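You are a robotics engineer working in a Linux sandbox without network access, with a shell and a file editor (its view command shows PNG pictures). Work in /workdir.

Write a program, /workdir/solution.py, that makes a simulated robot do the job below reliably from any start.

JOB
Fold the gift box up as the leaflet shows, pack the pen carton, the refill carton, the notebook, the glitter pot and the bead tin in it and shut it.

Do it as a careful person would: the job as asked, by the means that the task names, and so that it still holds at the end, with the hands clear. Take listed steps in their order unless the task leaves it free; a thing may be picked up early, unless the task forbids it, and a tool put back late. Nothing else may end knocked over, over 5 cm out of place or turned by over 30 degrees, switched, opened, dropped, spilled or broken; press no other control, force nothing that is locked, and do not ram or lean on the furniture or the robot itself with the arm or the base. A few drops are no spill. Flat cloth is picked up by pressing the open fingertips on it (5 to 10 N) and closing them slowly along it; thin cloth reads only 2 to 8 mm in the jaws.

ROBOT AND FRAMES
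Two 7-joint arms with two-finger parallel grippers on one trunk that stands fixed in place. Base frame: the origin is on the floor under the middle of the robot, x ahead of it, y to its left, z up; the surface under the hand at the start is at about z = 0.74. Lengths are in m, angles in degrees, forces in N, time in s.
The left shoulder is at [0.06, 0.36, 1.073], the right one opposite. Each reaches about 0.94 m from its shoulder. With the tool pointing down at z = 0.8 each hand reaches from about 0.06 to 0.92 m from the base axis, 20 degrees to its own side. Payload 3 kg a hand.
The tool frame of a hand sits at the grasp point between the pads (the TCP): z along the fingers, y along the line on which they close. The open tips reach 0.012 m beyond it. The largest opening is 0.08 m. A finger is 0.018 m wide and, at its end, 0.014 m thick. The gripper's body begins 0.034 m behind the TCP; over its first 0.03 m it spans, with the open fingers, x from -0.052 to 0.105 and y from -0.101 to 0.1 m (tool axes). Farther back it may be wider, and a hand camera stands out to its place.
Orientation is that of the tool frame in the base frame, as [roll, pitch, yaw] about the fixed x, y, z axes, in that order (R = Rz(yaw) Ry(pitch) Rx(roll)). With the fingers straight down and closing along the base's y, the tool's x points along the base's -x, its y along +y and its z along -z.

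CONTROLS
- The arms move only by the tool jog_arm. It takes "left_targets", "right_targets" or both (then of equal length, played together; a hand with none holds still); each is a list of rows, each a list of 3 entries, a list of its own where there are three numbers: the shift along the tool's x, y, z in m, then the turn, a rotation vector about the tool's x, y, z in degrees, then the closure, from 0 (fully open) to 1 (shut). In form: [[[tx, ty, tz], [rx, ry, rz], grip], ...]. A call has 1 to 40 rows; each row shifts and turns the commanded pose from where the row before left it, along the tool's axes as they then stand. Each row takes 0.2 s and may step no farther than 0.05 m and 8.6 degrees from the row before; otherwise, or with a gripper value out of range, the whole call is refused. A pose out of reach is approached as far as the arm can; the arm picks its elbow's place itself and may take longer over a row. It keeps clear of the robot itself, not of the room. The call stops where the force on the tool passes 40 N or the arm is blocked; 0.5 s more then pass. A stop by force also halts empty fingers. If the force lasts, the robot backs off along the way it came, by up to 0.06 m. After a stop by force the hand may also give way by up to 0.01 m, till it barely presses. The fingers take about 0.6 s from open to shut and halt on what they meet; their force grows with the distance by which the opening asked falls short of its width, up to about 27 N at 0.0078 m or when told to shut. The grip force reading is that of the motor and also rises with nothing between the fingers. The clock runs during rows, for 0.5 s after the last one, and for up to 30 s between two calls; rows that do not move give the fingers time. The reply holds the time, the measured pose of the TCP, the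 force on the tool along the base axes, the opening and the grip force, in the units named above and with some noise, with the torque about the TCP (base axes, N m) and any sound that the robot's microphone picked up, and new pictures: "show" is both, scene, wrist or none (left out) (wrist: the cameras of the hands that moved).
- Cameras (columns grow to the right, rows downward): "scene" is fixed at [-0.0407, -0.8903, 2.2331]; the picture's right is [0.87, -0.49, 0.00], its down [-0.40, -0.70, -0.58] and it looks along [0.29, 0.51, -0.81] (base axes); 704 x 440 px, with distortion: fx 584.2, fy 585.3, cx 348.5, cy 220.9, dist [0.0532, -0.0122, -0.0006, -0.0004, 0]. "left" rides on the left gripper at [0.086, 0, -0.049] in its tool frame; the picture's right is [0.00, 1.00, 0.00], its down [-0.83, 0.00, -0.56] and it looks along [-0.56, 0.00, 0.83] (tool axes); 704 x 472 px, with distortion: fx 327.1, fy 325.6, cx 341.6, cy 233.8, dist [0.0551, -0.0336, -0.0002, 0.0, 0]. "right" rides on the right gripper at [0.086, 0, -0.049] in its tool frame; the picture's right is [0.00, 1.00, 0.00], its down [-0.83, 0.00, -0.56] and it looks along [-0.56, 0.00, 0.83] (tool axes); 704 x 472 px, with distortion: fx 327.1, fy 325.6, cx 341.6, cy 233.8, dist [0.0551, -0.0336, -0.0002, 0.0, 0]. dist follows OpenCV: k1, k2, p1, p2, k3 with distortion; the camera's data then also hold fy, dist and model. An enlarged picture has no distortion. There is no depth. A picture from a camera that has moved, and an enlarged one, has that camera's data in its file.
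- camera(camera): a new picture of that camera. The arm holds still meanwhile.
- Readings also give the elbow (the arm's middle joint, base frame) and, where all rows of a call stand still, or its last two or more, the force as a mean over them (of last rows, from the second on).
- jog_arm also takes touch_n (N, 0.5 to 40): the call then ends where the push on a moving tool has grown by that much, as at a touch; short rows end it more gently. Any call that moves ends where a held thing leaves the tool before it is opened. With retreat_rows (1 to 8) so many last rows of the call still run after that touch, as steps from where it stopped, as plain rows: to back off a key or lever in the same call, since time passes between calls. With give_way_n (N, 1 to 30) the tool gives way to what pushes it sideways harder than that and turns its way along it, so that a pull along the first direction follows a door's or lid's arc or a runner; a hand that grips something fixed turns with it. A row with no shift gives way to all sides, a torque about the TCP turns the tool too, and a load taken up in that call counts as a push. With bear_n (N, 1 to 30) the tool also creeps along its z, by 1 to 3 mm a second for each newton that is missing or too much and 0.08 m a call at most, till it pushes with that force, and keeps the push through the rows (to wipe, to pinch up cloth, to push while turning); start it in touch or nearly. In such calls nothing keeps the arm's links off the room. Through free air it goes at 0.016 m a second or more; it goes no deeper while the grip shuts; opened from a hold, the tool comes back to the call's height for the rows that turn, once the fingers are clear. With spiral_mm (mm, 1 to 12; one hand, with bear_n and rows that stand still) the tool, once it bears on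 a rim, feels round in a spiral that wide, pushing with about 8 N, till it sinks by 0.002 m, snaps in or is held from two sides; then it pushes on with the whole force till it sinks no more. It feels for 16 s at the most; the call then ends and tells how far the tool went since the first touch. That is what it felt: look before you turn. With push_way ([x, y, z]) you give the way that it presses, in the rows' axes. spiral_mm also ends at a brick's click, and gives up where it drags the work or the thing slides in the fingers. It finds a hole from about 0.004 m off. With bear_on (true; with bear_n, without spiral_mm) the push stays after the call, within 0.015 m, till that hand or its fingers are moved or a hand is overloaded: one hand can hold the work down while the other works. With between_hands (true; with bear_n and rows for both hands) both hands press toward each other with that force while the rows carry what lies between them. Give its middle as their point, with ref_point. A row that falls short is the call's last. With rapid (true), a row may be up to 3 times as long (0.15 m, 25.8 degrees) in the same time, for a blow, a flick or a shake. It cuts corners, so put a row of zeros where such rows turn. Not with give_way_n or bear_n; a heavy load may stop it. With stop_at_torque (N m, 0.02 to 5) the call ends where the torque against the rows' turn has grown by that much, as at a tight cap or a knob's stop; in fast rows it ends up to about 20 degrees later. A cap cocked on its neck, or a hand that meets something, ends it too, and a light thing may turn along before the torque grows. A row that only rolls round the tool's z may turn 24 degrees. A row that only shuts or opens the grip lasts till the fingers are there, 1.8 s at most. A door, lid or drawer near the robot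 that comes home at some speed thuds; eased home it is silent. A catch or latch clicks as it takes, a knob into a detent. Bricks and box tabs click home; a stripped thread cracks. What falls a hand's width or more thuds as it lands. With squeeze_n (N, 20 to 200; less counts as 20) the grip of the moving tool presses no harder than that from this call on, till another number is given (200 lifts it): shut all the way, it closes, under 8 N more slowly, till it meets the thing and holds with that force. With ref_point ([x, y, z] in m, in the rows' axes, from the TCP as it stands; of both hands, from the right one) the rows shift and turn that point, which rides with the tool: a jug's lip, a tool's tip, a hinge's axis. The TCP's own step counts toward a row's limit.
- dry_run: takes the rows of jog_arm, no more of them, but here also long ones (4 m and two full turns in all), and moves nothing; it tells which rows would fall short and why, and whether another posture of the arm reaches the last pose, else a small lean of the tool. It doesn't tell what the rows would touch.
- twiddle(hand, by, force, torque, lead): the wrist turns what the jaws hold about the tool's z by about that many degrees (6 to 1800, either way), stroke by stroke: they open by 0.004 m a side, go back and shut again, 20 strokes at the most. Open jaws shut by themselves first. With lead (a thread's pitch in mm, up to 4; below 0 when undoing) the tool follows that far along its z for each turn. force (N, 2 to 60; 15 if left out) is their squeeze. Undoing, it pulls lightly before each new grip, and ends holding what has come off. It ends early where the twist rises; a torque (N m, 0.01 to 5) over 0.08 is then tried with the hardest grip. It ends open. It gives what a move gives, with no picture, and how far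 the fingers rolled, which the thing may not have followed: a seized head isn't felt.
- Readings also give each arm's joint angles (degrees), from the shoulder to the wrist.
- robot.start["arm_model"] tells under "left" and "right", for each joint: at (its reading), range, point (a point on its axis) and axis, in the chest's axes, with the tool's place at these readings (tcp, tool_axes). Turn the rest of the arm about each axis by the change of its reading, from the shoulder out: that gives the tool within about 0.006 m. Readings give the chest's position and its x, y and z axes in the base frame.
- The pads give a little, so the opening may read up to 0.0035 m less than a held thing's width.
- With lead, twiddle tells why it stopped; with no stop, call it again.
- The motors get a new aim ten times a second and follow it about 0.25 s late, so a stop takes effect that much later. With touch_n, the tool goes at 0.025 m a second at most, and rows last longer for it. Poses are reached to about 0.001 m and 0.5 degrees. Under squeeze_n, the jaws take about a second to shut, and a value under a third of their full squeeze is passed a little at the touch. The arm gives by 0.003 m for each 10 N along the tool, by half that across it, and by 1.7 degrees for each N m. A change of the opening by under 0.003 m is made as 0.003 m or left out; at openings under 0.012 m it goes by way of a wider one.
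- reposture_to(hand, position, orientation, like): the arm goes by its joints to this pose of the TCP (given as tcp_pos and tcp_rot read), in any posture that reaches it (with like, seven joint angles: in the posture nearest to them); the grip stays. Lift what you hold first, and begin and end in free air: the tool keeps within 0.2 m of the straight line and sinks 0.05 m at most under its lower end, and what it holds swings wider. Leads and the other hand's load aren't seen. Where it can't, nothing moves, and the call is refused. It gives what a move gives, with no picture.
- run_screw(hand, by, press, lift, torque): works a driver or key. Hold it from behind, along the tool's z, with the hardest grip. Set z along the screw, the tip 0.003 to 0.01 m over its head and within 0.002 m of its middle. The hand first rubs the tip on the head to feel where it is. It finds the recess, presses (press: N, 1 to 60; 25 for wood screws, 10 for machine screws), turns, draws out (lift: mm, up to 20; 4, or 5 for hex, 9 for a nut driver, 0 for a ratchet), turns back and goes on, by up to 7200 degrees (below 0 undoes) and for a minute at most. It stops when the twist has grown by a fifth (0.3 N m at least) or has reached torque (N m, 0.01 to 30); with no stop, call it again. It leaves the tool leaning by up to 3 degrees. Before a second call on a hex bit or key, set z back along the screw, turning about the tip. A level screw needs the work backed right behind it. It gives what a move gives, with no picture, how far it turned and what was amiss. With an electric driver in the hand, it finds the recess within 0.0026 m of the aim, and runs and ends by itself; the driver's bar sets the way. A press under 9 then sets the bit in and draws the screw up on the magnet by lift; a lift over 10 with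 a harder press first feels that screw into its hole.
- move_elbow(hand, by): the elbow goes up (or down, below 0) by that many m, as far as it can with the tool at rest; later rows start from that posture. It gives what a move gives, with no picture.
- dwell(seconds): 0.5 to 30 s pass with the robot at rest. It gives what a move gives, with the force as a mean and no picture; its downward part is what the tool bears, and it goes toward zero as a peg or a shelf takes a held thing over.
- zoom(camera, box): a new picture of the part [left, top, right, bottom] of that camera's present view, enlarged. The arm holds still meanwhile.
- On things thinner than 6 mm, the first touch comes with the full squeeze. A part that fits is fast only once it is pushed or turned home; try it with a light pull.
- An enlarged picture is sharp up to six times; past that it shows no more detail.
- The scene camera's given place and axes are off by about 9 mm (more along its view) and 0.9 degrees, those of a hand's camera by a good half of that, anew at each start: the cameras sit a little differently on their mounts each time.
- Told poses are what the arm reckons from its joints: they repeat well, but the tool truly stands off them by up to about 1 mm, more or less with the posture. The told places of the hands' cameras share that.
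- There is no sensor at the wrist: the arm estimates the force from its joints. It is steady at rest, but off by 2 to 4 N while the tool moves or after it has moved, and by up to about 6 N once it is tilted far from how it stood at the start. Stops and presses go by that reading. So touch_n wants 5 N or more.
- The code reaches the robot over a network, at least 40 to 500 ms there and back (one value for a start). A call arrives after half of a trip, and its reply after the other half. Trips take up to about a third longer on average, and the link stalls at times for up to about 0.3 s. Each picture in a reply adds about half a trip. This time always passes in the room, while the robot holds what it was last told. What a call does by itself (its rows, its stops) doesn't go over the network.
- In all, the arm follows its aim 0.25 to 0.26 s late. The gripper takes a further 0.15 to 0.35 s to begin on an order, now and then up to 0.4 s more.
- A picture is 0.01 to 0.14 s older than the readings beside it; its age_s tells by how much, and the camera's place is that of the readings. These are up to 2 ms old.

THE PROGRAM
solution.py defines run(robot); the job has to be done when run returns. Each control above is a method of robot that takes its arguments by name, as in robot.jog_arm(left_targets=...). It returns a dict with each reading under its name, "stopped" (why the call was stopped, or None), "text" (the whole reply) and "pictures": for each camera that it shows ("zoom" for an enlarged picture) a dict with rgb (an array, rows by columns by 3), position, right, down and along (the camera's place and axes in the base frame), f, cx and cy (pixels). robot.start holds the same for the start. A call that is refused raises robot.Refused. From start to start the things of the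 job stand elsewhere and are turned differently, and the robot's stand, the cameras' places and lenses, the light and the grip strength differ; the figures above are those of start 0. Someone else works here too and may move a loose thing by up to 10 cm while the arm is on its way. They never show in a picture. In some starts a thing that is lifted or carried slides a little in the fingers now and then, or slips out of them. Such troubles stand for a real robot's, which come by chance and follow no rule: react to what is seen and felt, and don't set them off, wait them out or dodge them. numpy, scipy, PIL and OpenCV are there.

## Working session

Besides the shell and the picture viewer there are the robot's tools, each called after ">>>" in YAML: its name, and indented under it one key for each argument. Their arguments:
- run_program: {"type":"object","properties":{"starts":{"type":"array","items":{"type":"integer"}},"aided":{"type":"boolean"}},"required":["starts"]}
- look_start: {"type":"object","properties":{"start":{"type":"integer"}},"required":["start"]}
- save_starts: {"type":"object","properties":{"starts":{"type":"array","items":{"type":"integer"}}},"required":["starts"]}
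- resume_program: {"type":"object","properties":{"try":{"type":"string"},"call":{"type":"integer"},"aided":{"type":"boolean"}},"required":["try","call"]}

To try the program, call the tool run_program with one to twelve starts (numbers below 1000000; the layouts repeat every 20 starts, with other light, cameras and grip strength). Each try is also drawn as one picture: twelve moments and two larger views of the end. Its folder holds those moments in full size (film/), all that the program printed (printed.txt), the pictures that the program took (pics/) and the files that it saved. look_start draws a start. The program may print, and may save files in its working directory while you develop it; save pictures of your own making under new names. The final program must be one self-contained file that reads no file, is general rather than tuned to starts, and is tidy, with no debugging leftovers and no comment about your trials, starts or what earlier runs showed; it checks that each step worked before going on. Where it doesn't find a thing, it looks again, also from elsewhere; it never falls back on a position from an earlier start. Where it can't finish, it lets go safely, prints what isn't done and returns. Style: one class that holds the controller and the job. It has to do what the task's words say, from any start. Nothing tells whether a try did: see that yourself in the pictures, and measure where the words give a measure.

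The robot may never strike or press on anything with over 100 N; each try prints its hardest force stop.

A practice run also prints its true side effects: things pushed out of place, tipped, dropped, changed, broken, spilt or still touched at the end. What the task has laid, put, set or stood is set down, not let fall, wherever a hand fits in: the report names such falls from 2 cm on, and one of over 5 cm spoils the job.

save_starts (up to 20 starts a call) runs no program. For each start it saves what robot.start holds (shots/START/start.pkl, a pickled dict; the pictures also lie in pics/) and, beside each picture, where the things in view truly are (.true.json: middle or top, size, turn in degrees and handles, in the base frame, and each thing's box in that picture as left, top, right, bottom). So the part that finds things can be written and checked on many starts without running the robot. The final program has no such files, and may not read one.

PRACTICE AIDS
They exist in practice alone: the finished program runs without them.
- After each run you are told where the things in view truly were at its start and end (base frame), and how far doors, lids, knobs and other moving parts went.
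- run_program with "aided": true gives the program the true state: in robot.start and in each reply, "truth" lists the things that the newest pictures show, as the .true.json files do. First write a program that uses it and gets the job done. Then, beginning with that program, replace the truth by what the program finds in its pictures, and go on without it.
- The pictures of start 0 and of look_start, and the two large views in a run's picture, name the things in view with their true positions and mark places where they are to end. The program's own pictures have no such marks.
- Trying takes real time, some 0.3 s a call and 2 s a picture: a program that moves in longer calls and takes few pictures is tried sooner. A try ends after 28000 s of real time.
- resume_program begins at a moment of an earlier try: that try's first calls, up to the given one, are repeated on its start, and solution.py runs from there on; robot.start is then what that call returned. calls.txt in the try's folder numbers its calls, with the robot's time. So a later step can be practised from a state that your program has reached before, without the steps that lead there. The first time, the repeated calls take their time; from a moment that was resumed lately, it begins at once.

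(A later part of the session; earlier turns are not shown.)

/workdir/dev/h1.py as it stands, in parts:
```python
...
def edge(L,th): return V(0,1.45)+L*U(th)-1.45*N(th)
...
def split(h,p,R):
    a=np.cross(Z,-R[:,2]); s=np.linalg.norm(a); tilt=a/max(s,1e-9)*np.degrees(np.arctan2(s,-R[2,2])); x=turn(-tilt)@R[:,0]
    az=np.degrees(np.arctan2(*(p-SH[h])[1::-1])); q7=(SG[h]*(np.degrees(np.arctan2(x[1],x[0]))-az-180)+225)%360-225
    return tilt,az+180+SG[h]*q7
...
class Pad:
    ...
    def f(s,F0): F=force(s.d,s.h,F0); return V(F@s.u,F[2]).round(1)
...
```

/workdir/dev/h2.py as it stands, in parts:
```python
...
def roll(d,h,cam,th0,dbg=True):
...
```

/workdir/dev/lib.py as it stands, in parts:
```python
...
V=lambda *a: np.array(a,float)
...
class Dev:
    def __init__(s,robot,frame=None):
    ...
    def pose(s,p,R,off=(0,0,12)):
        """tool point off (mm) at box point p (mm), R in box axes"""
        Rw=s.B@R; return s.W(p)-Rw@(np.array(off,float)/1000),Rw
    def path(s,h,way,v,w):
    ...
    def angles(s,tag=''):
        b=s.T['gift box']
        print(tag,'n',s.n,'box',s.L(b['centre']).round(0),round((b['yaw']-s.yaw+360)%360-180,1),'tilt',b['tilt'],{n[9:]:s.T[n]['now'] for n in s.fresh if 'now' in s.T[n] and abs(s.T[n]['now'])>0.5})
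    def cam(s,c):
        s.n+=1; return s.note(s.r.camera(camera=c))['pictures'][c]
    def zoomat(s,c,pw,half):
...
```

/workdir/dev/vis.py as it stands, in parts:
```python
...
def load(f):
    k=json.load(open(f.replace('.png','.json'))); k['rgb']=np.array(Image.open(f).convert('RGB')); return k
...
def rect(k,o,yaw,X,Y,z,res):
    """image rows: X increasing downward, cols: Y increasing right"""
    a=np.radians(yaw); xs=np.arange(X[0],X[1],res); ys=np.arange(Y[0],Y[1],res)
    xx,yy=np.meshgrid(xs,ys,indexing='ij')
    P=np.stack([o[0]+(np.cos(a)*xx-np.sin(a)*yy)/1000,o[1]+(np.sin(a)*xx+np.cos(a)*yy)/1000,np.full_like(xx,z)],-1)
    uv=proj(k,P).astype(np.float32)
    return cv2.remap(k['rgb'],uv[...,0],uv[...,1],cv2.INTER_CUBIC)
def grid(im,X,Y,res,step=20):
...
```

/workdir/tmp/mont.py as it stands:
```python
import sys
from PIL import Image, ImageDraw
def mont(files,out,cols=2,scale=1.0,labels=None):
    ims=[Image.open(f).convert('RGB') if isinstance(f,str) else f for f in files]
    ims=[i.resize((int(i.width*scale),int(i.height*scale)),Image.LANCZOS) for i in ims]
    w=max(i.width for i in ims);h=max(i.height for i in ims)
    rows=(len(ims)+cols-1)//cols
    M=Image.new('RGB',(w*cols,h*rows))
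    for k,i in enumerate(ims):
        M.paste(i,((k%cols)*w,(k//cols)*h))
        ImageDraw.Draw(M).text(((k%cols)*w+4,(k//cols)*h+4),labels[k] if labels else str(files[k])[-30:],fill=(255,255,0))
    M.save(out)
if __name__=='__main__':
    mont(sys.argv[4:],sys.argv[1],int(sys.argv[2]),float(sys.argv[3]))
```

View /workdir/tmp/m.png

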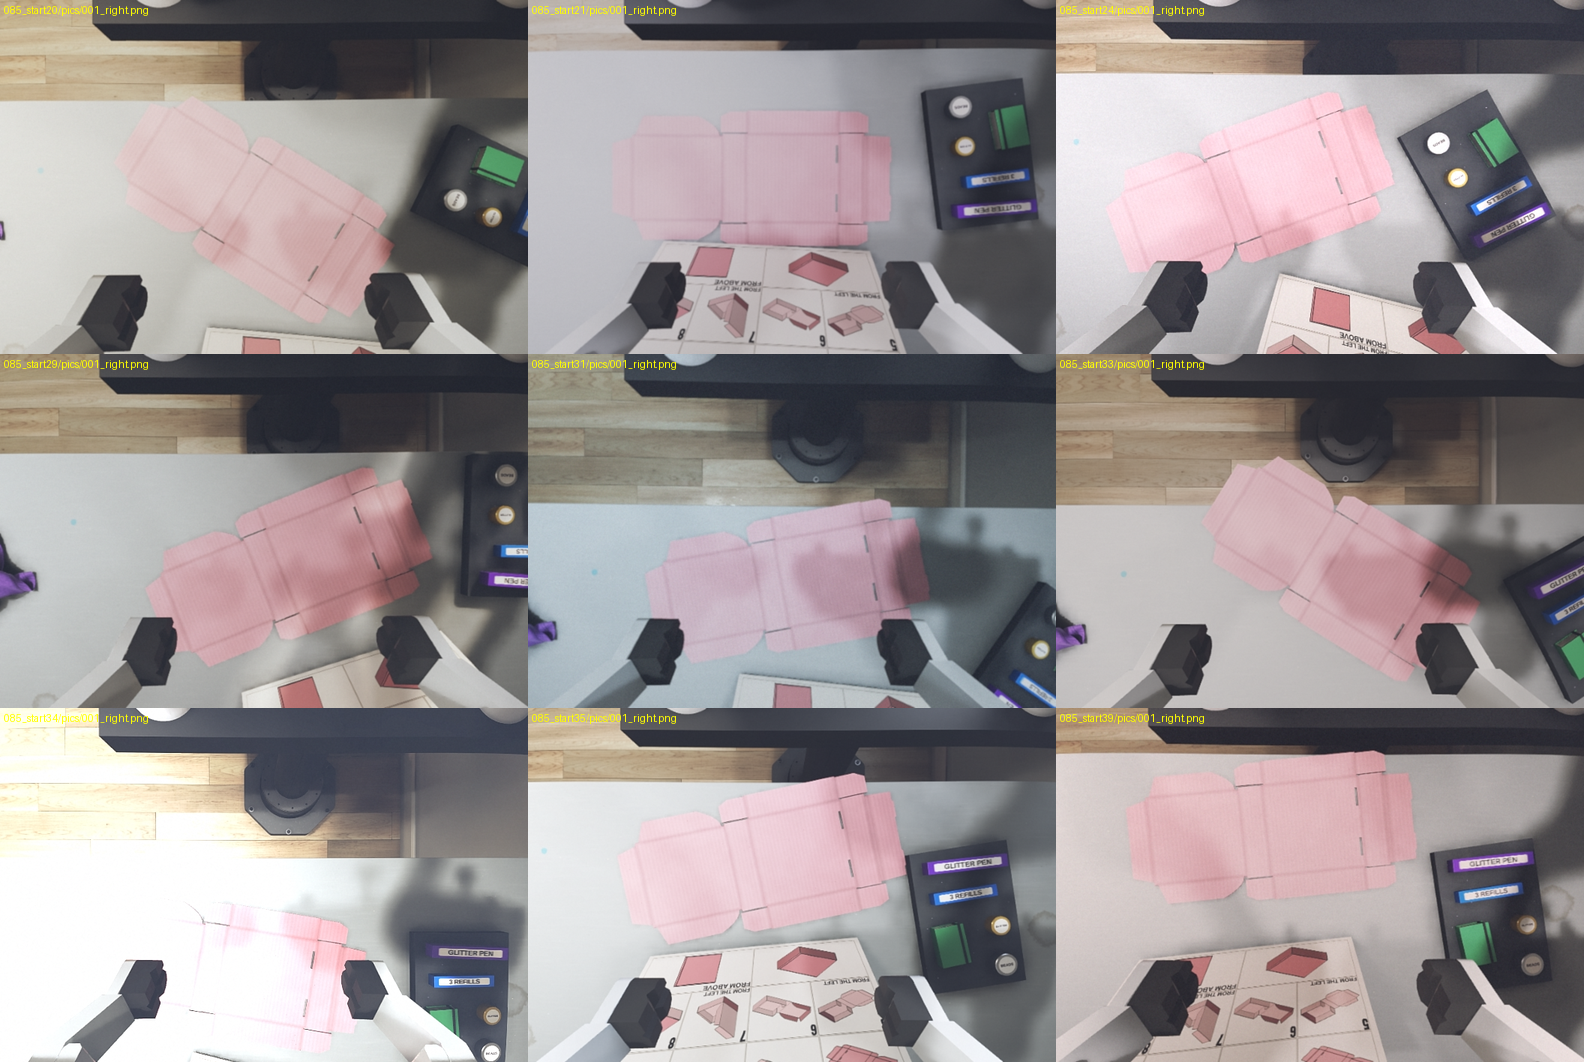

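```bash
cd /workdir; python tmp/mont.py tmp/m.png 4 0.56 runs/085_start34/pics/000_scene.png runs/085_start34/pics/000_right.png $(ls runs/085_start34/pics/0*.png | tail -n +4 | grep -v 001_right | head -7) $(for s in 20 21 24 29 31 33 34 35 39; do ls runs/085_start$s/pics/*_left.png | tail -1; done) runs/085_start39/pics/001_left.png runs/085_start31/pics/001_left.png; cat runs/085_start39/printed.txt
```

```text
  call 17 stopped in row 7 (left hand): the arm was blocked; the commanded pose 
```

View /workdir/tmp/m.png

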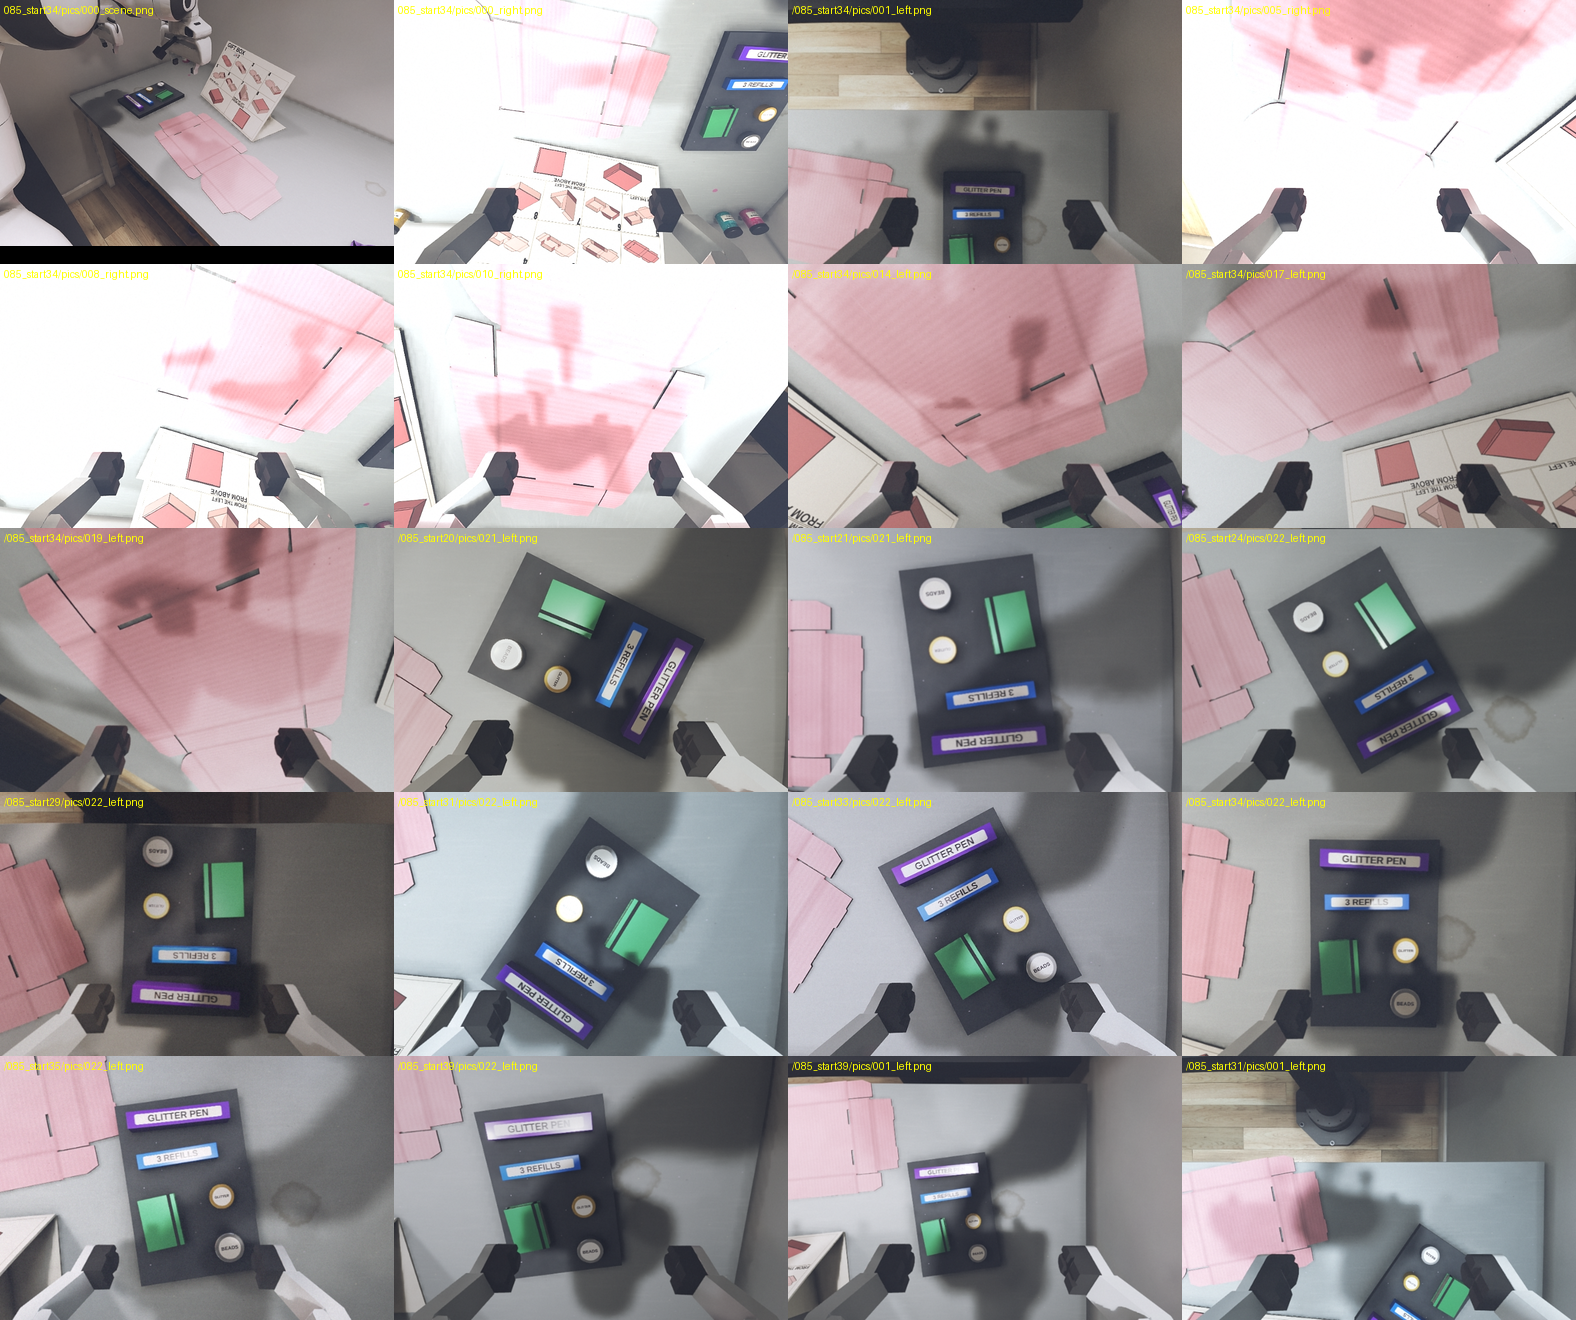

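```bash
cd /workdir; cat runs/085_start39/calls.txt | tail -4; python tmp/mont.py tmp/m.png 2 1 $(ls runs/085_start39/film/* | tail -4); python - <<'EOF'
import sys; sys.path.insert(0,'dev')
from vis import *
import glob
ims=[]
for s in (20,21,24,29,31,33,34,35,39):
    k=load(f'runs/085_start{s}/pics/001_left.png'); X=(150,900);Y=(-100,800)
    ims.append(grid(rect(k,(0,0),0,X,Y,0.74,2),X,Y,2,100))
Image.fromarray(np.vstack([np.hstack(ims[i:i+3]) for i in(0,3,6)])).save('tmp/n.png')
EOF
```

```text
14 28.8 s jog_arm
15 28.9 s camera
16 33.7 s jog_arm
17 35.6 s jog_arm
```

View /workdir/tmp/m.png

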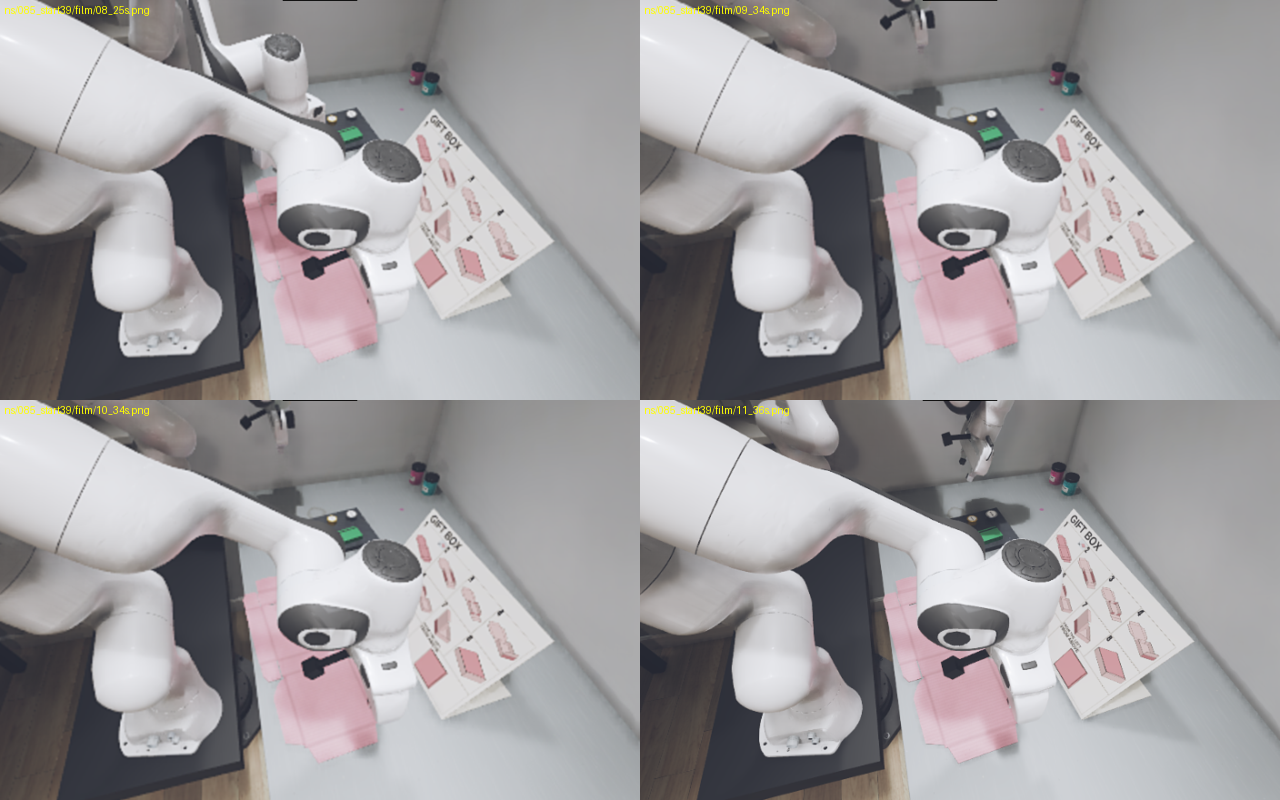

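View /workdir/tmp/n.png

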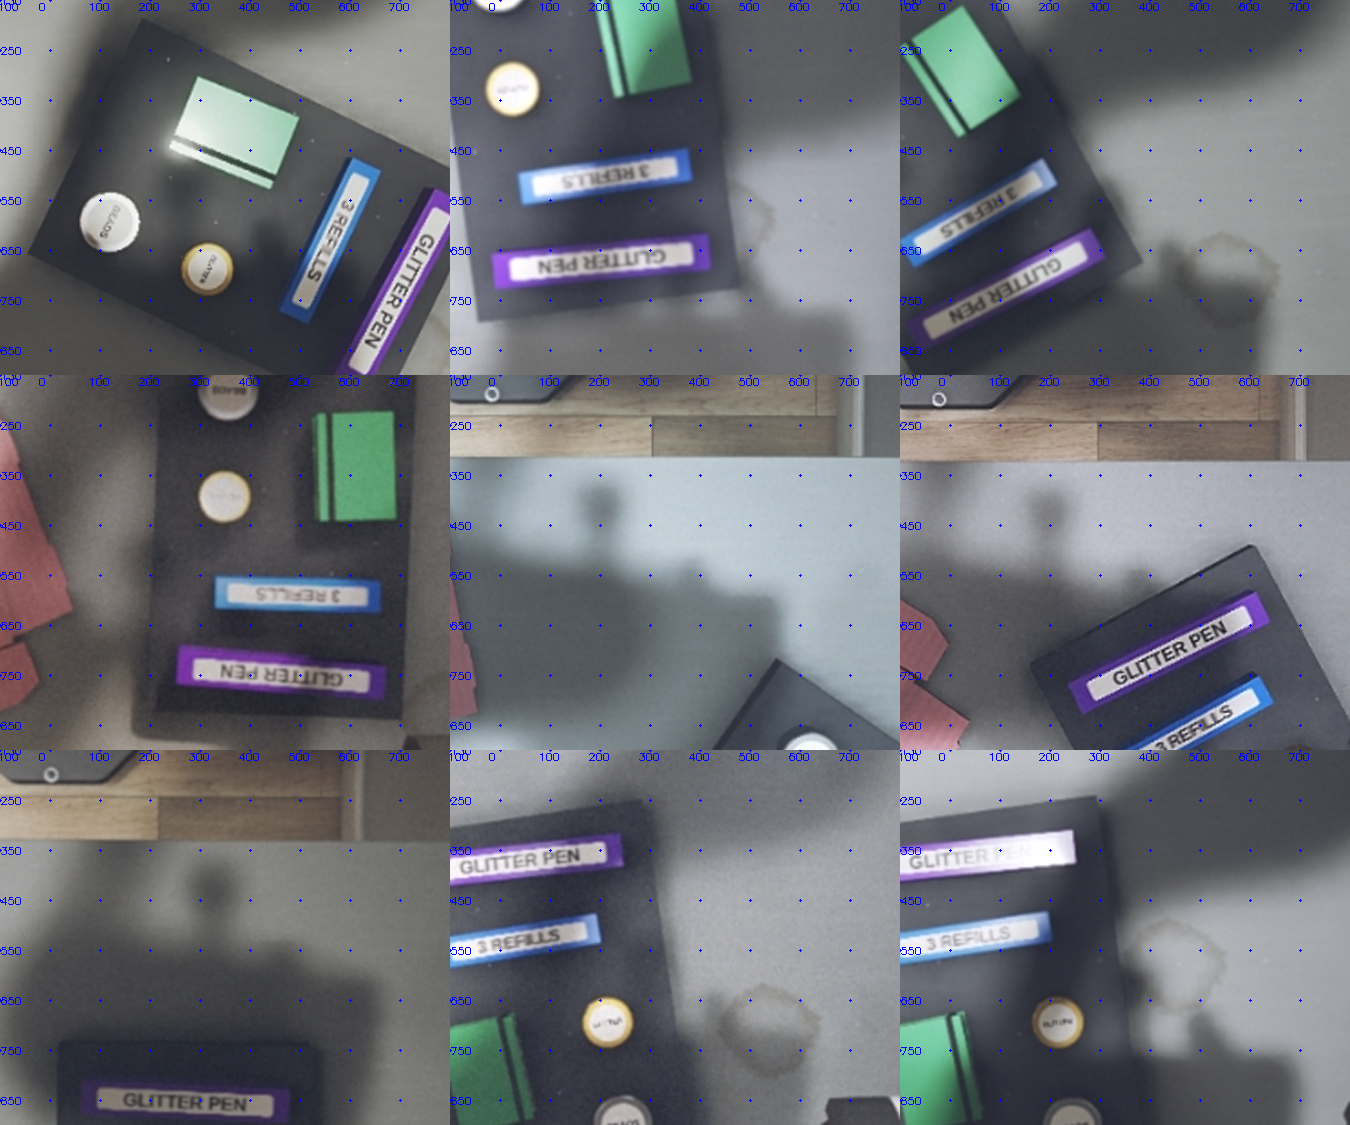

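```bash
cd /workdir; cat runs/085_start39/pics/001_left.json; echo; cat runs/085_start39/pics/022_left.json; echo;  cat runs/085_start39/pics/000_left.json; echo; cat dev/kin.py; ls runs/085_start39
```

```text
{"position": [0.4704, 0.2504, 1.2007], "right": [0.0015, 1.0, 0.0042], "down": [1.0, -0.0015, -0.0006], "along": [-0.0006, 0.0042, -1.0], "f": 327.1, "cx": 341.6, "cy": 233.8, "fy": 325.6, "dist": [0.0551, -0.0336, -0.0002, 0.0, 0], "model": "radial", "age_s": 0.025}
{"position": [0.4677, 0.2382, 1.0438], "right": [-0.0039, 1.0, 0.0084], "down": [0.981, 0.0021, 0.1938], "along": [0.1938, 0.0089, -0.981], "f": 327.1, "cx": 341.6, "cy": 233.8, "fy": 325.6, "dist": [0.0551, -0.0336, -0.0002, 0.0, 0], "model": "radial", "age_s": 0.028}
{"position": [0.4788, 0.3414, 1.0308], "right": [-0.001, 1.0, 0.0005], "down": [0.8269, 0.0006, 0.5624], "along": [0.5624, 0.001, -0.8269], "f": 327.1, "cx": 341.6, "cy": 233.8, "fy": 325.6, "dist": [0.0551, -0.0336, -0.0002, 0.0, 0], "model": "radial", "age_s": 0.046}
def fk(m,q):
    P=np.array(m['point']); A=np.array(m['axis']); A/=np.linalg.norm(A,axis=1)[:,None]; t=np.array(m['tcp']); T=np.array(m['tool'])
    for i in range(7):
        R=Rot.from_rotvec(A[i]*np.radians(q[i]-m['at'][i])).as_matrix()
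        P[i+1:]=(P[i+1:]-P[i])@R.T+P[i]; A[i+1:]=A[i+1:]@R.T; t=R@(t-P[i])+P[i]; T=R@T
    return t+V(0,0,1.073),T,np.vstack([np.cross(A,t-P).T,A.T]),P+V(0,0,1.073)
def ik(m,p,R,q3=0,q7=None):
    lo,hi=np.array(m['range']).T; best=None
    for s7 in ((-150,-50,50,150) if q7 is None else (q7,)):
        q=np.array(m['at'],float); q[2]=q3; q[6]=np.clip(s7,lo[6],hi[6]); q[1]=30; q[3]=90; q[5]=60
        for k in range(60):
            t,T,J,P=fk(m,q); e=np.r_[p-t,Rot.from_matrix(R@T.T).as_rotvec()*0.3]; J[3:]*=0.3; J[:,2]=0
            if np.linalg.norm(e)<2e-4: break
            dq=np.degrees(J.T@np.linalg.solve(J@J.T+1e-3*np.eye(6),e)); q=np.clip(q+dq*min(1,20/abs(dq).max()),lo+2,hi-2)
        c=(round(np.linalg.norm(e),3),-min(q[6]-lo[6],hi[6]-q[6]))
        if best is None or c<best[0]: best=(c,q)
    return best[1],best[0][0]
calls.txt
film
film.png
pics
printed.txt
solution.py
truth.json
```

```bash
mkdir -p /workdir/src; cd /workdir; cat > src/a_head.py <<'EOF'
"""Fold the gift box, pack the order in it and shut it.

Lengths are in mm, heights count from the table top and angles are in degrees. The box frame lies under the middle
of the box's floor: X points to the side that is far from the robot, Y to the front wall and away from the lid.
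"""
import re
from types import SimpleNamespace

import cv2
import numpy as np
from scipy.optimize import least_squares
from scipy.spatial.transform import Rotation

TABLE = 740.0
HALF = 1.45  # half the card's thickness
UP = np.array([0.0, 0.0, 1.0])
HANDS = ('left', 'right')
SIGN = {'left': 1, 'right': -1}
OTHER = {'left': 'right', 'right': 'left'}
SHOULDER = {'left': np.array([60.0, 360.0]), 'right': np.array([60.0, -360.0])}
SIDE = {-1: 'near', 1: 'far'}
END = {-1: 'back', 1: 'front'}

# name: (length, width, height), hues of its rim (None: grey), middle and turn in the box
ITEMS = {
    'pen carton': ((148, 24, 20), (250, 305), (-47, -2, 90)),
    'refill carton': ((118, 22, 17), (195, 235), (48, -2, 90)),
    'notebook': ((76, 54, 17), (110, 175), (0, -38, 0)),
    'glitter pot': ((35, 35, 19), (22, 68), (-25, 36, 0)),
    'bead tin': ((41, 41, 19), None, (25, 35, 0)),
}
BOARD = (280, 190, 18)
LEAFLET = (420, 134, 265)  # width of its face, how far that leans back, height


def vec(*values):
    return np.array(values, float)


def along(angle):
    return vec(np.cos(np.radians(angle)), np.sin(np.radians(angle)))


def across(angle):
    return along(angle + 90)


def bearing(way):
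    return np.degrees(np.arctan2(way[1], way[0]))


def unit(vectors):
    return vectors / np.maximum(np.linalg.norm(vectors, axis=-1, keepdims=True), 1e-9)


def turn(rotvec):
    return Rotation.from_rotvec(rotvec, degrees=True).as_matrix()


def spin(yaw):
    return turn(UP * yaw)


def wrap(angle, period=360):
    return (angle + period / 2) % period - period / 2


def placed(points, pose):
    """Points of a thing that stands at pose (x, y, yaw), in the frame that the pose is given in."""
    return np.asarray(points, float) @ spin(pose[2]).T + vec(pose[0], pose[1], 0)


def dots(corners, step):
    """Points along the outline of a convex shape, the outward normal at each and the number of its edge."""
    corners = np.asarray(corners, float)
    points, normals, numbers = [], [], []
    for i, (a, b) in enumerate(zip(corners, np.roll(corners, -1, 0))):
        normal = unit(vec(b[1] - a[1], a[0] - b[0], 0))
        normal *= np.sign(normal[:2] @ (a - corners.mean(0)))
        count = max(1, round(np.linalg.norm(b - a) / step))
        points += [(*(a + (b - a) * (k + 0.5) / count), 0) for k in range(count)]
        normals += [normal] * count
        numbers += [i] * count
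    return np.array(points), np.array(normals), np.array(numbers)


def oblong(length, width):
    return [(-length / 2, -width / 2), (length / 2, -width / 2), (length / 2, width / 2), (-length / 2, width / 2)]


def blank():
    """The panels of the flat card. The first edge of each is the crease that joins it to its parent."""
    def strip(y0, y1, x0, x1):
        return [(-x0, y0), (x0, y0), (x1, y1), (-x1, y1)]

    shapes = {
        'floor': (None, strip(-96.5, 96.5, 91.5, 91.5)),
        'front wall': ('floor', strip(96.5, 144.7, 91.5, 91.5)),
        'wall top': ('front wall', strip(144.7, 151.2, 88.5, 88.5)),
        'inner wall': ('wall top', strip(151.2, 196.5, 88.5, 86)),
        'back wall': ('floor', strip(-96.5, -144.5, 91.5, 91.5)),
        'lid': ('back wall', strip(-144.5, -327.6, 87, 87)),
        'flap': ('lid', strip(-327.6, -367.7, 83, 70.5)),
    }
    for sx, side in SIDE.items():
        for name, parent, corners in (
                ('side', 'floor', [(91.5, -93.3), (91.5, 93.3), (139, 93.3), (139, -93.3)]),
                ('front ear', f'{side} side', [(94, 93.3), (137.5, 93.3), (137.5, 140), (128, 152), (94, 152)]),
                ('back ear', f'{side} side', [(94, -93.3), (137.5, -93.3), (137.5, -135), (128, -147), (94, -147)]),
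                ('wing', 'lid', [(87, -150), (87, -320), (126.5, -305), (126.5, -193), (119, -180), (110, -167),
                                 (96, -154)])):
            shapes[f'{side} {name}'] = (parent, [(sx * x, y) for x, y in corners])
    panels = {}
    for name, (parent, corners) in shapes.items():
        points, normals, numbers = dots(corners, 7)
        first = np.unique(numbers, return_index=True)[1]
        panels[name] = SimpleNamespace(
            parent=parent, points=points, normals=normals, crease=numbers == 0, hinge=points[0],
            axis=np.cross(-normals[0], UP), sides=normals[first], limits=(points * normals)[first].sum(1))
    for panel in panels.values():
        if panel.parent:
            parent = panels[panel.parent]
            parent.crease |= abs((parent.points - panel.hinge) @ panel.normals[0]) < 0.1
    return panels


PANELS = blank()
EOF
cat > src/c_see.py <<'EOF'

    # ---------------------------------------------------------------- seeing

    def view(self, hand):
        """A picture of a hand's camera, with a map of how pink it is. Burnt-out pixels count as half pink."""
        picture = self.call('camera', camera=hand)['pictures'][hand]
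        return self.develop(hand, picture, self.measured(hand), self.width(hand))

    @staticmethod
    def develop(hand, picture, pose, width):
        rgb = cv2.GaussianBlur(picture['rgb'].astype(np.float32), (0, 0), 0.7)
        light = cv2.GaussianBlur(rgb.sum(2), (0, 0), 5) + 60
        pink = rgb @ np.float32([1, -1.6, 0.6]) / light / 0.08 + 0.5 * np.clip((rgb.min(2) - 235) / 15, 0, 1)
        return SimpleNamespace(hand=hand, picture=picture, rgb=rgb, pink=pink, pose=pose, width=width)

    def eye(self, view):
        """The camera's place and axes, corrected for the way it sits on its mount."""
        picture, mount = view.picture, self.mount[view.hand]
        axes = np.array([picture['right'], picture['down'], picture['along']]).T
        return 1000 * np.array(picture['position']) - TABLE * UP + axes @ mount[:3], axes @ turn(mount[3:])

    def pixels(self, view, points):
        place, axes = self.eye(view)
        picture, seen = view.picture, (points - place) @ axes
        x, y = np.moveaxis(seen[..., :2] / np.maximum(seen[..., 2:], 1), -1, 0)
        k1, k2, p1, p2, k3 = picture.get('dist', np.zeros(5))
        r2 = np.minimum(x * x + y * y, 2)
        gain = 1 + r2 * (k1 + r2 * (k2 + r2 * k3))
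        u, v = x * gain + 2 * p1 * x * y + p2 * (r2 + 2 * x * x), y * gain + p1 * (r2 + 2 * y * y) + 2 * p2 * x * y
        return np.stack([picture['cx'] + picture['f'] * u, picture['cy'] + picture.get('fy', picture['f']) * v], -1)

    def in_sight(self, view, points):
        """Which points lie in the picture and are not hidden by the hand's own fingers."""
        uv = self.pixels(view, points)
        inside = ((uv > 4) & (uv < vec(*view.pink.shape[::-1]) - 5)).all(-1)
        position, axes = view.pose
        start, end = (self.eye(view)[0] - position) @ axes, (points - position) @ axes
        for x in (-9, 9):
            share = (start[0] - x) / np.maximum(start[0] - end[..., 0], 1e-3)
            y, z = (start[k] + share * (end[..., k] - start[k]) for k in (1, 2))
            gap = abs(y) - view.width / 2
            inside &= ~((share < 1) & (z < 15) & (gap > -3) & (gap < 17 + 0.4 * (12 - z)))
        return inside

    @staticmethod
    def sample(image, uv):
        return cv2.remap(image, np.clip(uv, -9, 9999).astype(np.float32), None, cv2.INTER_LINEAR,
                         borderMode=cv2.BORDER_REPLICATE)

    def plan_view(self, view, middle, reach, height, scale):
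        """The picture as seen straight from above on a level plane; rows follow y, columns x."""
        steps = np.arange(-reach, reach + 0.1, scale)
        x, y = np.meshgrid(middle[0] + steps, middle[1] + steps)
        points = np.stack([x, y, np.full_like(x, height)], -1)
        uv = self.pixels(view, points)
        return self.sample(view.rgb, uv), self.sample(view.pink, uv), self.in_sight(view, points)

    @staticmethod
    def edge_ways(rgb, seen):
        """Direction of the edge at each pixel, as cosine and sine of twice its angle, faded out where it is weak."""
        image = np.log(rgb + 25)
        dx, dy = (cv2.Sobel(image, cv2.CV_32F, 1 - k, k) for k in (0, 1))
        strength = ((dx * dx + dy * dy).sum(2) + 0.12) / np.maximum(seen, 1e-6)
        return np.dstack([(dx * dx - dy * dy).sum(2), (2 * dx * dy).sum(2)]) / strength[..., None]

    @staticmethod
    def match(maps, pattern, middle, scale, yaws):
        """The best place for a pattern on plan views. pattern(yaw) gives points and their weights in each map."""
        maps, best = maps.astype(np.float32), (-np.inf, None)
        for yaw in yaws:
            points, weights = pattern(yaw)
            cells = np.round(placed(points, (0, 0, yaw))[:, 1::-1] / scale).astype(int)
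            size = abs(cells).max(0)
            kernel = np.zeros((*(2 * size + 1), maps.shape[2]), np.float32)
            np.add.at(kernel, tuple((cells + size).T), weights)
            score = sum(cv2.filter2D(maps[..., k], -1, kernel[..., k], borderType=cv2.BORDER_CONSTANT)
                        for k in range(maps.shape[2]))
            _, top, _, cell = cv2.minMaxLoc(score)
            if top > best[0]:
                best = top, vec(*(middle[:2] + (vec(*cell) - (len(score) - 1) / 2) * scale), yaw)
        return best

    # ---------------------------------------------------------------- finding the box

    def shape(self):
        """For each panel, the turn and shift that take it from the flat card to where it is now."""
        frames = {}
        for name, panel in PANELS.items():
            if panel.parent is None:
                frames[name] = placed(np.eye(3), (0, 0, self.box[2])).T, vec(*self.box[:2], HALF)
            else:
                (axes, origin), fold = frames[panel.parent], turn(panel.axis * self.angle[name])
                frames[name] = axes @ fold, origin + axes @ (panel.hinge - fold @ panel.hinge)
        return frames

    @staticmethod
    def first_hit(frames, eye, points):
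        """How far toward each point a ray goes until it meets the card, 1 being at the point."""
        nearest = np.full(len(points), np.inf)
        for name, (axes, origin) in frames.items():
            start, way = (eye - origin) @ axes, (points - eye) @ axes
            share = -start[2] / (way[:, 2] + 1e-9)
            inside = ((start + share[:, None] * way) @ PANELS[name].sides.T < PANELS[name].limits + 1).all(1)
            nearest = np.where(inside & (share > 0), np.minimum(nearest, share), nearest)
        return nearest

    def outline(self, view, names=PANELS, cuts=False):
        """The edges of the card that the view should show against something else than card."""
        frames, eye, parts = self.shape(), self.eye(view)[0], []
        for name in names:
            panel, (axes, origin) = PANELS[name], frames[name]
            toward = unit((eye - origin) @ axes - panel.points)
            outward = unit(np.cross(np.cross(panel.normals, UP), toward))
            outward *= np.sign((outward * panel.normals).sum(1))[:, None]
            local = panel.points + HALF * np.where(panel.crease[:, None], outward, UP * np.sign(toward[:, 2:]))
            cut = ~panel.crease & ((toward * panel.normals).sum(1) > 0.5) & cuts
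            parts.append((np.full(len(local), name, object), local, local @ axes.T + origin, outward @ axes.T,
                          np.cross(panel.normals, UP) @ axes.T, cut, abs(toward[:, 2]) > 0.12))
        owner, local, points, outward, tangent, cut, facing = (np.concatenate(part) for part in zip(*parts))
        distance = np.linalg.norm(points - eye, axis=1)
        clear = np.isinf(self.first_hit(frames, eye, points + outward * (3 + distance / 150)[:, None]))
        if cuts:
            clear |= cut & ((1 - self.first_hit(frames, eye, points)) * distance < 4)
        keep = clear & facing & self.in_sight(view, points)
        points, uv = points[keep], self.pixels(view, points[keep])
        normal = unit(self.pixels(view, points + tangent[keep]) - uv)[:, ::-1] * (1, -1)
        normal *= np.sign(((self.pixels(view, points + outward[keep]) - uv) * normal).sum(1))[:, None]
        return SimpleNamespace(view=view, owner=owner[keep], local=local[keep], points=points, uv=uv, normal=normal,
                               scale=distance[keep] / view.picture['f'])

    def snap(self, edges, reach):
        """For each point of an outline, how far along its normal the pink ends, in pixels, and how sharply."""
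        if not len(edges.uv):
            return np.zeros(0), np.zeros(0)
        limit = np.maximum(reach / edges.scale, 1.5)
        steps = np.arange(-np.ceil(min(limit.max(), 30)) - 2, np.ceil(min(limit.max(), 30)) + 2.1, 0.5)
        tangent = edges.normal[:, ::-1] * (1, -1)
        line = edges.uv[:, None] + steps[:, None] * edges.normal[:, None]
        pink = sum(self.sample(edges.view.pink, line + k * tangent[:, None]) for k in (-2, 0, 2)) / 3
        drop, steps = pink[:, :-6] - pink[:, 6:], steps[3:-3]
        drop = np.where(pink[:, 6:] < np.maximum(0.7 * pink[:, :-6], 0.55), drop, 0)
        best = np.argmax(np.where(abs(steps) <= limit[:, None], drop, -9), 1)
        rows = np.arange(len(best))
        near = np.clip(best[:, None] + np.arange(-3, 4), 0, len(steps) - 1)
        weight = np.maximum(drop[rows[:, None], near] - 0.5 * drop[rows, best][:, None], 0) + 1e-6
        return (steps[near] * weight).sum(1) / weight.sum(1), np.clip(drop[rows, best] / 0.45, 0, 1)

    def fit(self, views, hinges=(), mounts=(), reaches=(8, 4, 2.5), move=True):
        """Lay the model on the pictures. Gives how many points of its outline agree with them, and their share."""
        def state():
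            return np.concatenate([self.box, [self.angle[name] for name in hinges], *(self.mount[h] for h in mounts)])

        def take(values):
            self.box = values[:3]
            self.angle.update(zip(hinges, values[3:]))
            self.mount.update(zip(mounts, values[3 + len(hinges):].reshape(-1, 6)))

        def misses(values):
            take(values)
            frames, rows = self.shape(), [(values - guess) / doubt]
            for edges, shift, weight in found:
                points = np.empty_like(edges.local)
                for name in set(edges.owner):
                    mine = edges.owner == name
                    points[mine] = edges.local[mine] @ frames[name][0].T + frames[name][1]
                miss = ((self.pixels(edges.view, points) - edges.uv) * edges.normal).sum(1) - shift
                miss /= np.hypot(0.5, 0.5 / edges.scale) * reach / 2.5
                rows.append(weight * np.sign(miss) * np.sqrt(np.log1p(miss * miss)))
            return np.concatenate(rows)

        guess = state()
        guess[3 + len(hinges):] = 0
        doubt = np.r_[vec(5, 5, 1.5) * (1 if move else 0.03), [5] * len(hinges), [3, 3, 3, 0.4, 0.4, 0.4] * len(mounts)]
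        for reach in reaches:
            found = [(edges, *self.snap(edges, reach)) for edges in map(self.outline, views)]
            found = [(edges, shift, sharp * (sharp > 0.4)) for edges, shift, sharp in found]
            take(least_squares(misses, state(), x_scale=doubt, max_nfev=12).x)
        agree = np.concatenate([self.snap(self.outline(view), 1.5)[1] for view in views]) > 0.4
        return agree.sum(), agree.sum() / max(len(agree), 1)

    def seek_box(self, views, reach, swing):
        """Try places and turns round the expected one, and keep that which shows pink inside the outline only."""
        outlines, best = [self.outline(view) for view in views], (-np.inf, None)
        steps = np.arange(-reach, reach + 1, 8)
        shifts = np.stack([*np.meshgrid(steps, steps), np.zeros((len(steps),) * 2)], -1).reshape(-1, 1, 3)
        middle = vec(*self.box[:2], 0)
        for yaw in np.arange(-swing, swing + 1, 2.5):
            score = np.zeros(len(shifts))
            for edges in (edges for edges in outlines if len(edges.uv)):
                points = (edges.points[::2] - middle) @ spin(yaw).T + middle + shifts
                uv, gap = self.pixels(edges.view, points), (7 / edges.scale[:, None] * edges.normal)[::2]
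                inner, outer = (np.clip(self.sample(edges.view.pink, uv + k * gap), 0.2, 0.8) for k in (-1, 1))
                score += ((inner - outer) * self.in_sight(edges.view, points)).sum(1)
            if score.max() > best[0]:
                best = score.max(), self.box + shifts[score.argmax(), 0] + yaw * UP
        self.box = best[1]

    def gauge(self, views, name, low, high):
        """Measure the fold of a panel, which is looked for between two angles."""
        family = [name]
        for child, panel in PANELS.items():
            family += [child] * (panel.parent in family)
        scores = []
        for self.angle[name] in (angles := np.arange(low, high + 1, 2.0)):
            scores.append(sum((self.snap(self.outline(view, family, True), 1)[1] - 0.35).sum() for view in views))
        self.angle[name] = angles[np.argmax(np.convolve(np.pad(scores, 1, 'edge'), [1, 2, 1], 'valid'))]
        return self.angle[name]
EOF
cat > dev/off.py <<'EOF'
import json,glob,sys,time
from PIL import Image
src=open('/workdir/src/a_head.py').read()+"\nclass G:\n    def __init__(s): s.mount={h:np.zeros(6) for h in HANDS}; s.angle={n:0. for n in PANELS}\n"+open('/workdir/src/c_see.py').read()
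import os
if os.path.exists('/workdir/src/d_find.py'): src+=open('/workdir/src/d_find.py').read()
exec(src); np.set_printoptions(precision=2,suppress=True,linewidth=200)
def pic(f,width=80):
    k=json.load(open(f.replace('.png','.json'))); k['rgb']=np.array(Image.open(f).convert('RGB'))
    A=np.array([k['right'],k['down'],k['along']]).T; C=np.array([[0,1,0],[-.827,0,-.562],[-.562,0,.827]]).T; R=A@C.T
    return G.develop('left' if 'left' in f.split('/')[-1] else 'right',k,(1000*np.array(k['position'])-TABLE*UP-R@vec(86,0,-49),R),width)
def draw(g,v,cuts=False,k=1):
    im=cv2.resize(v.picture['rgb'],None,fx=k,fy=k,interpolation=cv2.INTER_CUBIC); e=g.outline(v,cuts=cuts); sh,w=g.snap(e,1.5)
    for p,q in zip(e.uv,w): cv2.circle(im,tuple(int(x) for x in np.round((p+.5)*k-.5)),1,(0,160,0) if q>.4 else (0,0,255),-1)
    return im
def sheet(ims,cols,f='/workdir/tmp/m.png',k=1):
    ims=ims+[ims[0]*0]*(-len(ims)%cols); im=np.vstack([np.hstack(ims[i:i+cols]) for i in range(0,len(ims),cols)])
    Image.fromarray(cv2.resize(im,None,fx=k,fy=k,interpolation=cv2.INTER_AREA)).save(f)
EOF
cat > tmp/t1.py <<'EOF'
exec(open('dev/off.py').read()); import pickle
out={}
for s in (20,21,24,29,31,33,34,35,39):
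    T=json.load(open(f'runs/085_start{s}/truth.json')); b=T['gift box']; tr=vec(b['centre'][0]*1000,b['centre'][1]*1000,wrap(b['yaw']+180))
    fs=sorted(f for f in glob.glob(f'runs/085_start{s}/pics/*.png') if 'scene' not in f); V=[pic(f) for f in fs]
    g=G(); g.box=vec(500,-130,0); t=time.time(); g.seek_box(V[2:4],220,45); a=g.box-tr; t1=time.time()-t
    g.fit(V[2:4],reaches=(14,8,5)); b=g.box-tr
    r=g.fit(V[2:],mounts=HANDS,reaches=(14,8,4,2.5,2.5)); print(s,a,b,g.box-tr,r,g.mount['left'],g.mount['right'],'%.1f %.1f'%(t1,time.time()-t))
    out[s]=(g.box,g.mount)
    if s==24: sheet([draw(g,v) for v in V[2:]],3,k=0.75)
pickle.dump(out,open('tmp/cal.pkl','wb'))
EOF
python tmp/t1.py
```

```text
20 [7. 4. 2.] [3.78 2.48 0.69] [ 0.43 -0.88 -0.28] (np.int64(996), np.float64(0.9812807881773399)) [-2.33  2.83 10.07 -0.27 -0.52 -0.15] [-0.3  -1.44 10.75  0.2   0.13  0.42] 3.4 4.8
21 [2. 3. 0.] [-2.04  2.58 -0.42] [ 0.72  1.2  -0.5 ] (np.int64(1103), np.float64(0.9533275713050994)) [ 0.12 -1.07 13.43  0.22 -0.13  0.66] [ 1.62 -2.13  1.15 -0.45 -0.32  0.12] 2.7 4.1
24 [-5. -3.  0.] [-3.1   0.13 -0.07] [-1.86  1.08  0.21] (np.int64(1101), np.float64(0.9691901408450704)) [ 2.87 -5.57  1.36 -0.89 -0.23  0.54] [ 0.31  1.    5.13 -0.14  0.01 -0.11] 2.9 4.1
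29 [-3.   8.   1.5] [-5.42 10.19  0.98] [-0.83  0.71  0.5 ] (np.int64(1110), np.float64(0.9779735682819384)) [ 3.19 -0.4  -0.72 -0.53  0.14 -0.26] [-7.14 -2.24  2.66 -0.55 -0.16  0.36] 2.7 4.3
31 [ 9. -5. -1.] [ 9.5  -4.2  -0.53] [-0.03  1.9  -0.17] (np.int64(1067), np.float64(0.9735401459854015)) [-2.88  0.23 10.66 -0.64  0.13 -0.06] [ 0.5  -1.63 -1.76  0.8   0.46 -0.46] 2.7 4.1
33 [ 0. -1.  2.] [ 3.08 -0.08  0.69] [ 0.68 -0.49  0.34] (np.int64(1011), np.float64(0.9739884393063584)) [-4.2   0.48  0.81 -0.17  0.16  0.  ] [-1.59 -2.36  5.22  0.16  0.23  0.2 ] 3.1 4.4
34 [-2. 12. -1.] [-3.99 10.94 -1.08] [-0.58  0.97 -0.37] (np.int64(726), np.float64(0.6654445462878094)) [-4.18 -4.34 -1.03 -0.34 -0.72 -0.52] [  0.79  -2.23 -14.46  -0.02   0.21  -0.21] 2.8 4.2
35 [-2.  -6.   0.5] [-1.8  -2.15 -0.22] [-1.19  1.69 -0.21] (np.int64(1135), np.float64(0.9759243336199485)) [ 3.77 -1.54 -9.91 -0.14  0.28 -0.24] [ 4.63 -2.92  4.5  -0.28  0.23  0.1 ] 2.7 4.2
39 [-8.  5. -1.] [-4.19  1.88 -0.52] [-0.47  1.95 -0.25] (np.int64(1056), np.float64(0.9608735213830755)) [-2.73  0.67 -1.05 -0.24 -0.57 -0.29] [ 0.9   6.02 10.81  0.16  0.32  0.21] 3.1 4.3
```

```bash
cd /workdir; cat > tmp/t2.py <<'EOF'
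exec(open('dev/off.py').read()); import pickle, collections
cal=pickle.load(open('tmp/cal.pkl','rb')); acc=collections.defaultdict(list); ims=[]
for s in cal:
    if s==34: continue
    fs=sorted(f for f in glob.glob(f'runs/085_start{s}/pics/*.png') if 'scene' not in f); V=[pic(f) for f in fs]
    g=G(); g.box,g.mount=cal[s]
    for v in V[4:]:
        e=g.outline(v); sh,w=g.snap(e,4)
        for o,l,a,b,p,n,uv in zip(e.owner,e.local,sh,w,e.points,e.normal,e.uv):
            if b>.6:
                i=np.argmin(np.linalg.norm(PANELS[o].points-l,axis=1)); nw=placed(PANELS[o].normals[i],(0,0,g.box[2]))
                k=(g.pixels(v,p+nw)-uv)@n; x,y=PANELS[o].points[i,:2]
                acc[o.replace('near ','').replace('far ',''),round(abs(x)),round(y)].append(a/k)
    if s==24:
        steps=np.arange(-400,220,.4); X,Y=np.meshgrid(np.arange(-150,150,.4),steps,indexing='ij')
        P=placed(np.stack([X,Y,X*0+2.9],-1),g.box); best=[]
        tot=0;wt=0
        for v in V[4:]:
            w=g.in_sight(v,P)*(200/np.linalg.norm(P-g.eye(v)[0],axis=-1))**8+1e-9; tot=tot+g.sample(v.picture['rgb'].astype(np.float32),g.pixels(v,P))*w[...,None]; wt=wt+w
        im=(tot/wt[...,None]).astype(np.uint8)
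        for p in PANELS.values():
            for q in p.points: cv2.circle(im,(int(round((q[1]+400)/.4)),int(round((q[0]+150)/.4))),1,(0,0,255),-1)
        Image.fromarray(im).save('tmp/m.png')
last=None
for k in sorted(acc):
    if len(acc[k])>5:
        if k[0]!=last: print('\n'+k[0],end=': '); last=k[0]
        print('(%d,%d)%.1f'%(k[1],k[2],np.median(acc[k])),end=' ')
EOF
python tmp/t2.py
```

```text
back ear: (97,-147)2.8 (104,-147)2.7 (111,-147)2.6 (118,-147)2.7 (125,-147)2.6 (130,-144)-0.3 (135,-138)-2.0 (138,-132)-1.3 (138,-125)-0.4 (138,-118)-0.3 (138,-111)-0.3 (138,-104)-0.4 (138,-97)-0.2 
flap: (4,-368)0.1 (11,-368)-0.0 (18,-368)0.0 (25,-368)0.0 (32,-368)-0.0 (39,-368)-0.1 (46,-368)-0.1 (53,-368)-0.0 (60,-368)-0.0 (67,-368)-0.1 (72,-364)-0.4 (74,-358)-0.2 (76,-351)-0.3 (78,-344)-0.6 (80,-338)-0.7 (82,-331)-0.7 
front ear: (94,148)-0.2 (97,152)-0.0 (104,152)-0.0 (111,152)-0.0 (118,152)0.1 (125,152)-0.0 (130,149)-1.2 (135,143)-2.7 (138,97)-0.1 (138,103)-0.1 (138,110)0.0 (138,117)0.1 (138,123)0.1 (138,130)0.0 (138,137)-2.0 
front wall: (88,145)0.4 
inner wall: (0,196)-0.2 (7,196)-0.1 (14,196)-0.1 (21,196)-0.1 (28,196)-0.1 (34,196)1.9 (41,196)2.7 (48,196)2.7 (55,196)2.7 (62,196)2.6 (69,196)0.1 (76,196)-0.1 (83,196)-0.2 (86,193)-0.1 (87,170)0.0 (87,178)-0.0 (87,185)-0.0 (88,155)0.0 (88,163)0.0 
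lid: (84,-328)0.3 (87,-324)-0.1 (87,-317)2.8 (87,-148)-0.2 
side: (136,-93)1.3 (139,-90)-0.1 (139,-83)-0.0 (139,-76)-0.0 (139,-69)-0.0 (139,-62)0.0 (139,-55)0.1 (139,-48)0.1 (139,-41)0.1 (139,-35)0.1 (139,-28)0.1 (139,-21)0.2 (139,-14)0.1 (139,-7)0.1 (139,0)0.2 (139,7)0.2 (139,14)0.2 (139,21)0.1 (139,28)0.2 (139,35)0.2 (139,41)0.2 (139,48)0.3 (139,55)0.3 (139,62)0.3 (139,69)0.3 (139,76)0.2 (139,83)0.2 (139,90)0.0 
wall top: (88,148)0.1 
wing: (90,-319)1.2 (92,-152)-0.2 (97,-316)1.3 (98,-156)0.5 (103,-314)1.3 (103,-160)1.0 (108,-165)0.5 (110,-311)1.2 (112,-170)0.2 (117,-309)0.9 (117,-177)-0.0 (121,-183)-0.5 (123,-306)0.7 (125,-190)-0.9 (126,-302)-0.0 (126,-294)0.2 (126,-288)0.1 (126,-280)0.1 (126,-274)0.0 (126,-266)0.0 (126,-260)0.0 (126,-252)0.1 (126,-246)0.1 (126,-238)0.1 (126,-232)0.1 (126,-224)0.1 (126,-218)0.1 (126,-210)0.1 (126,-204)0.0 (126,-196)-0.1 
```

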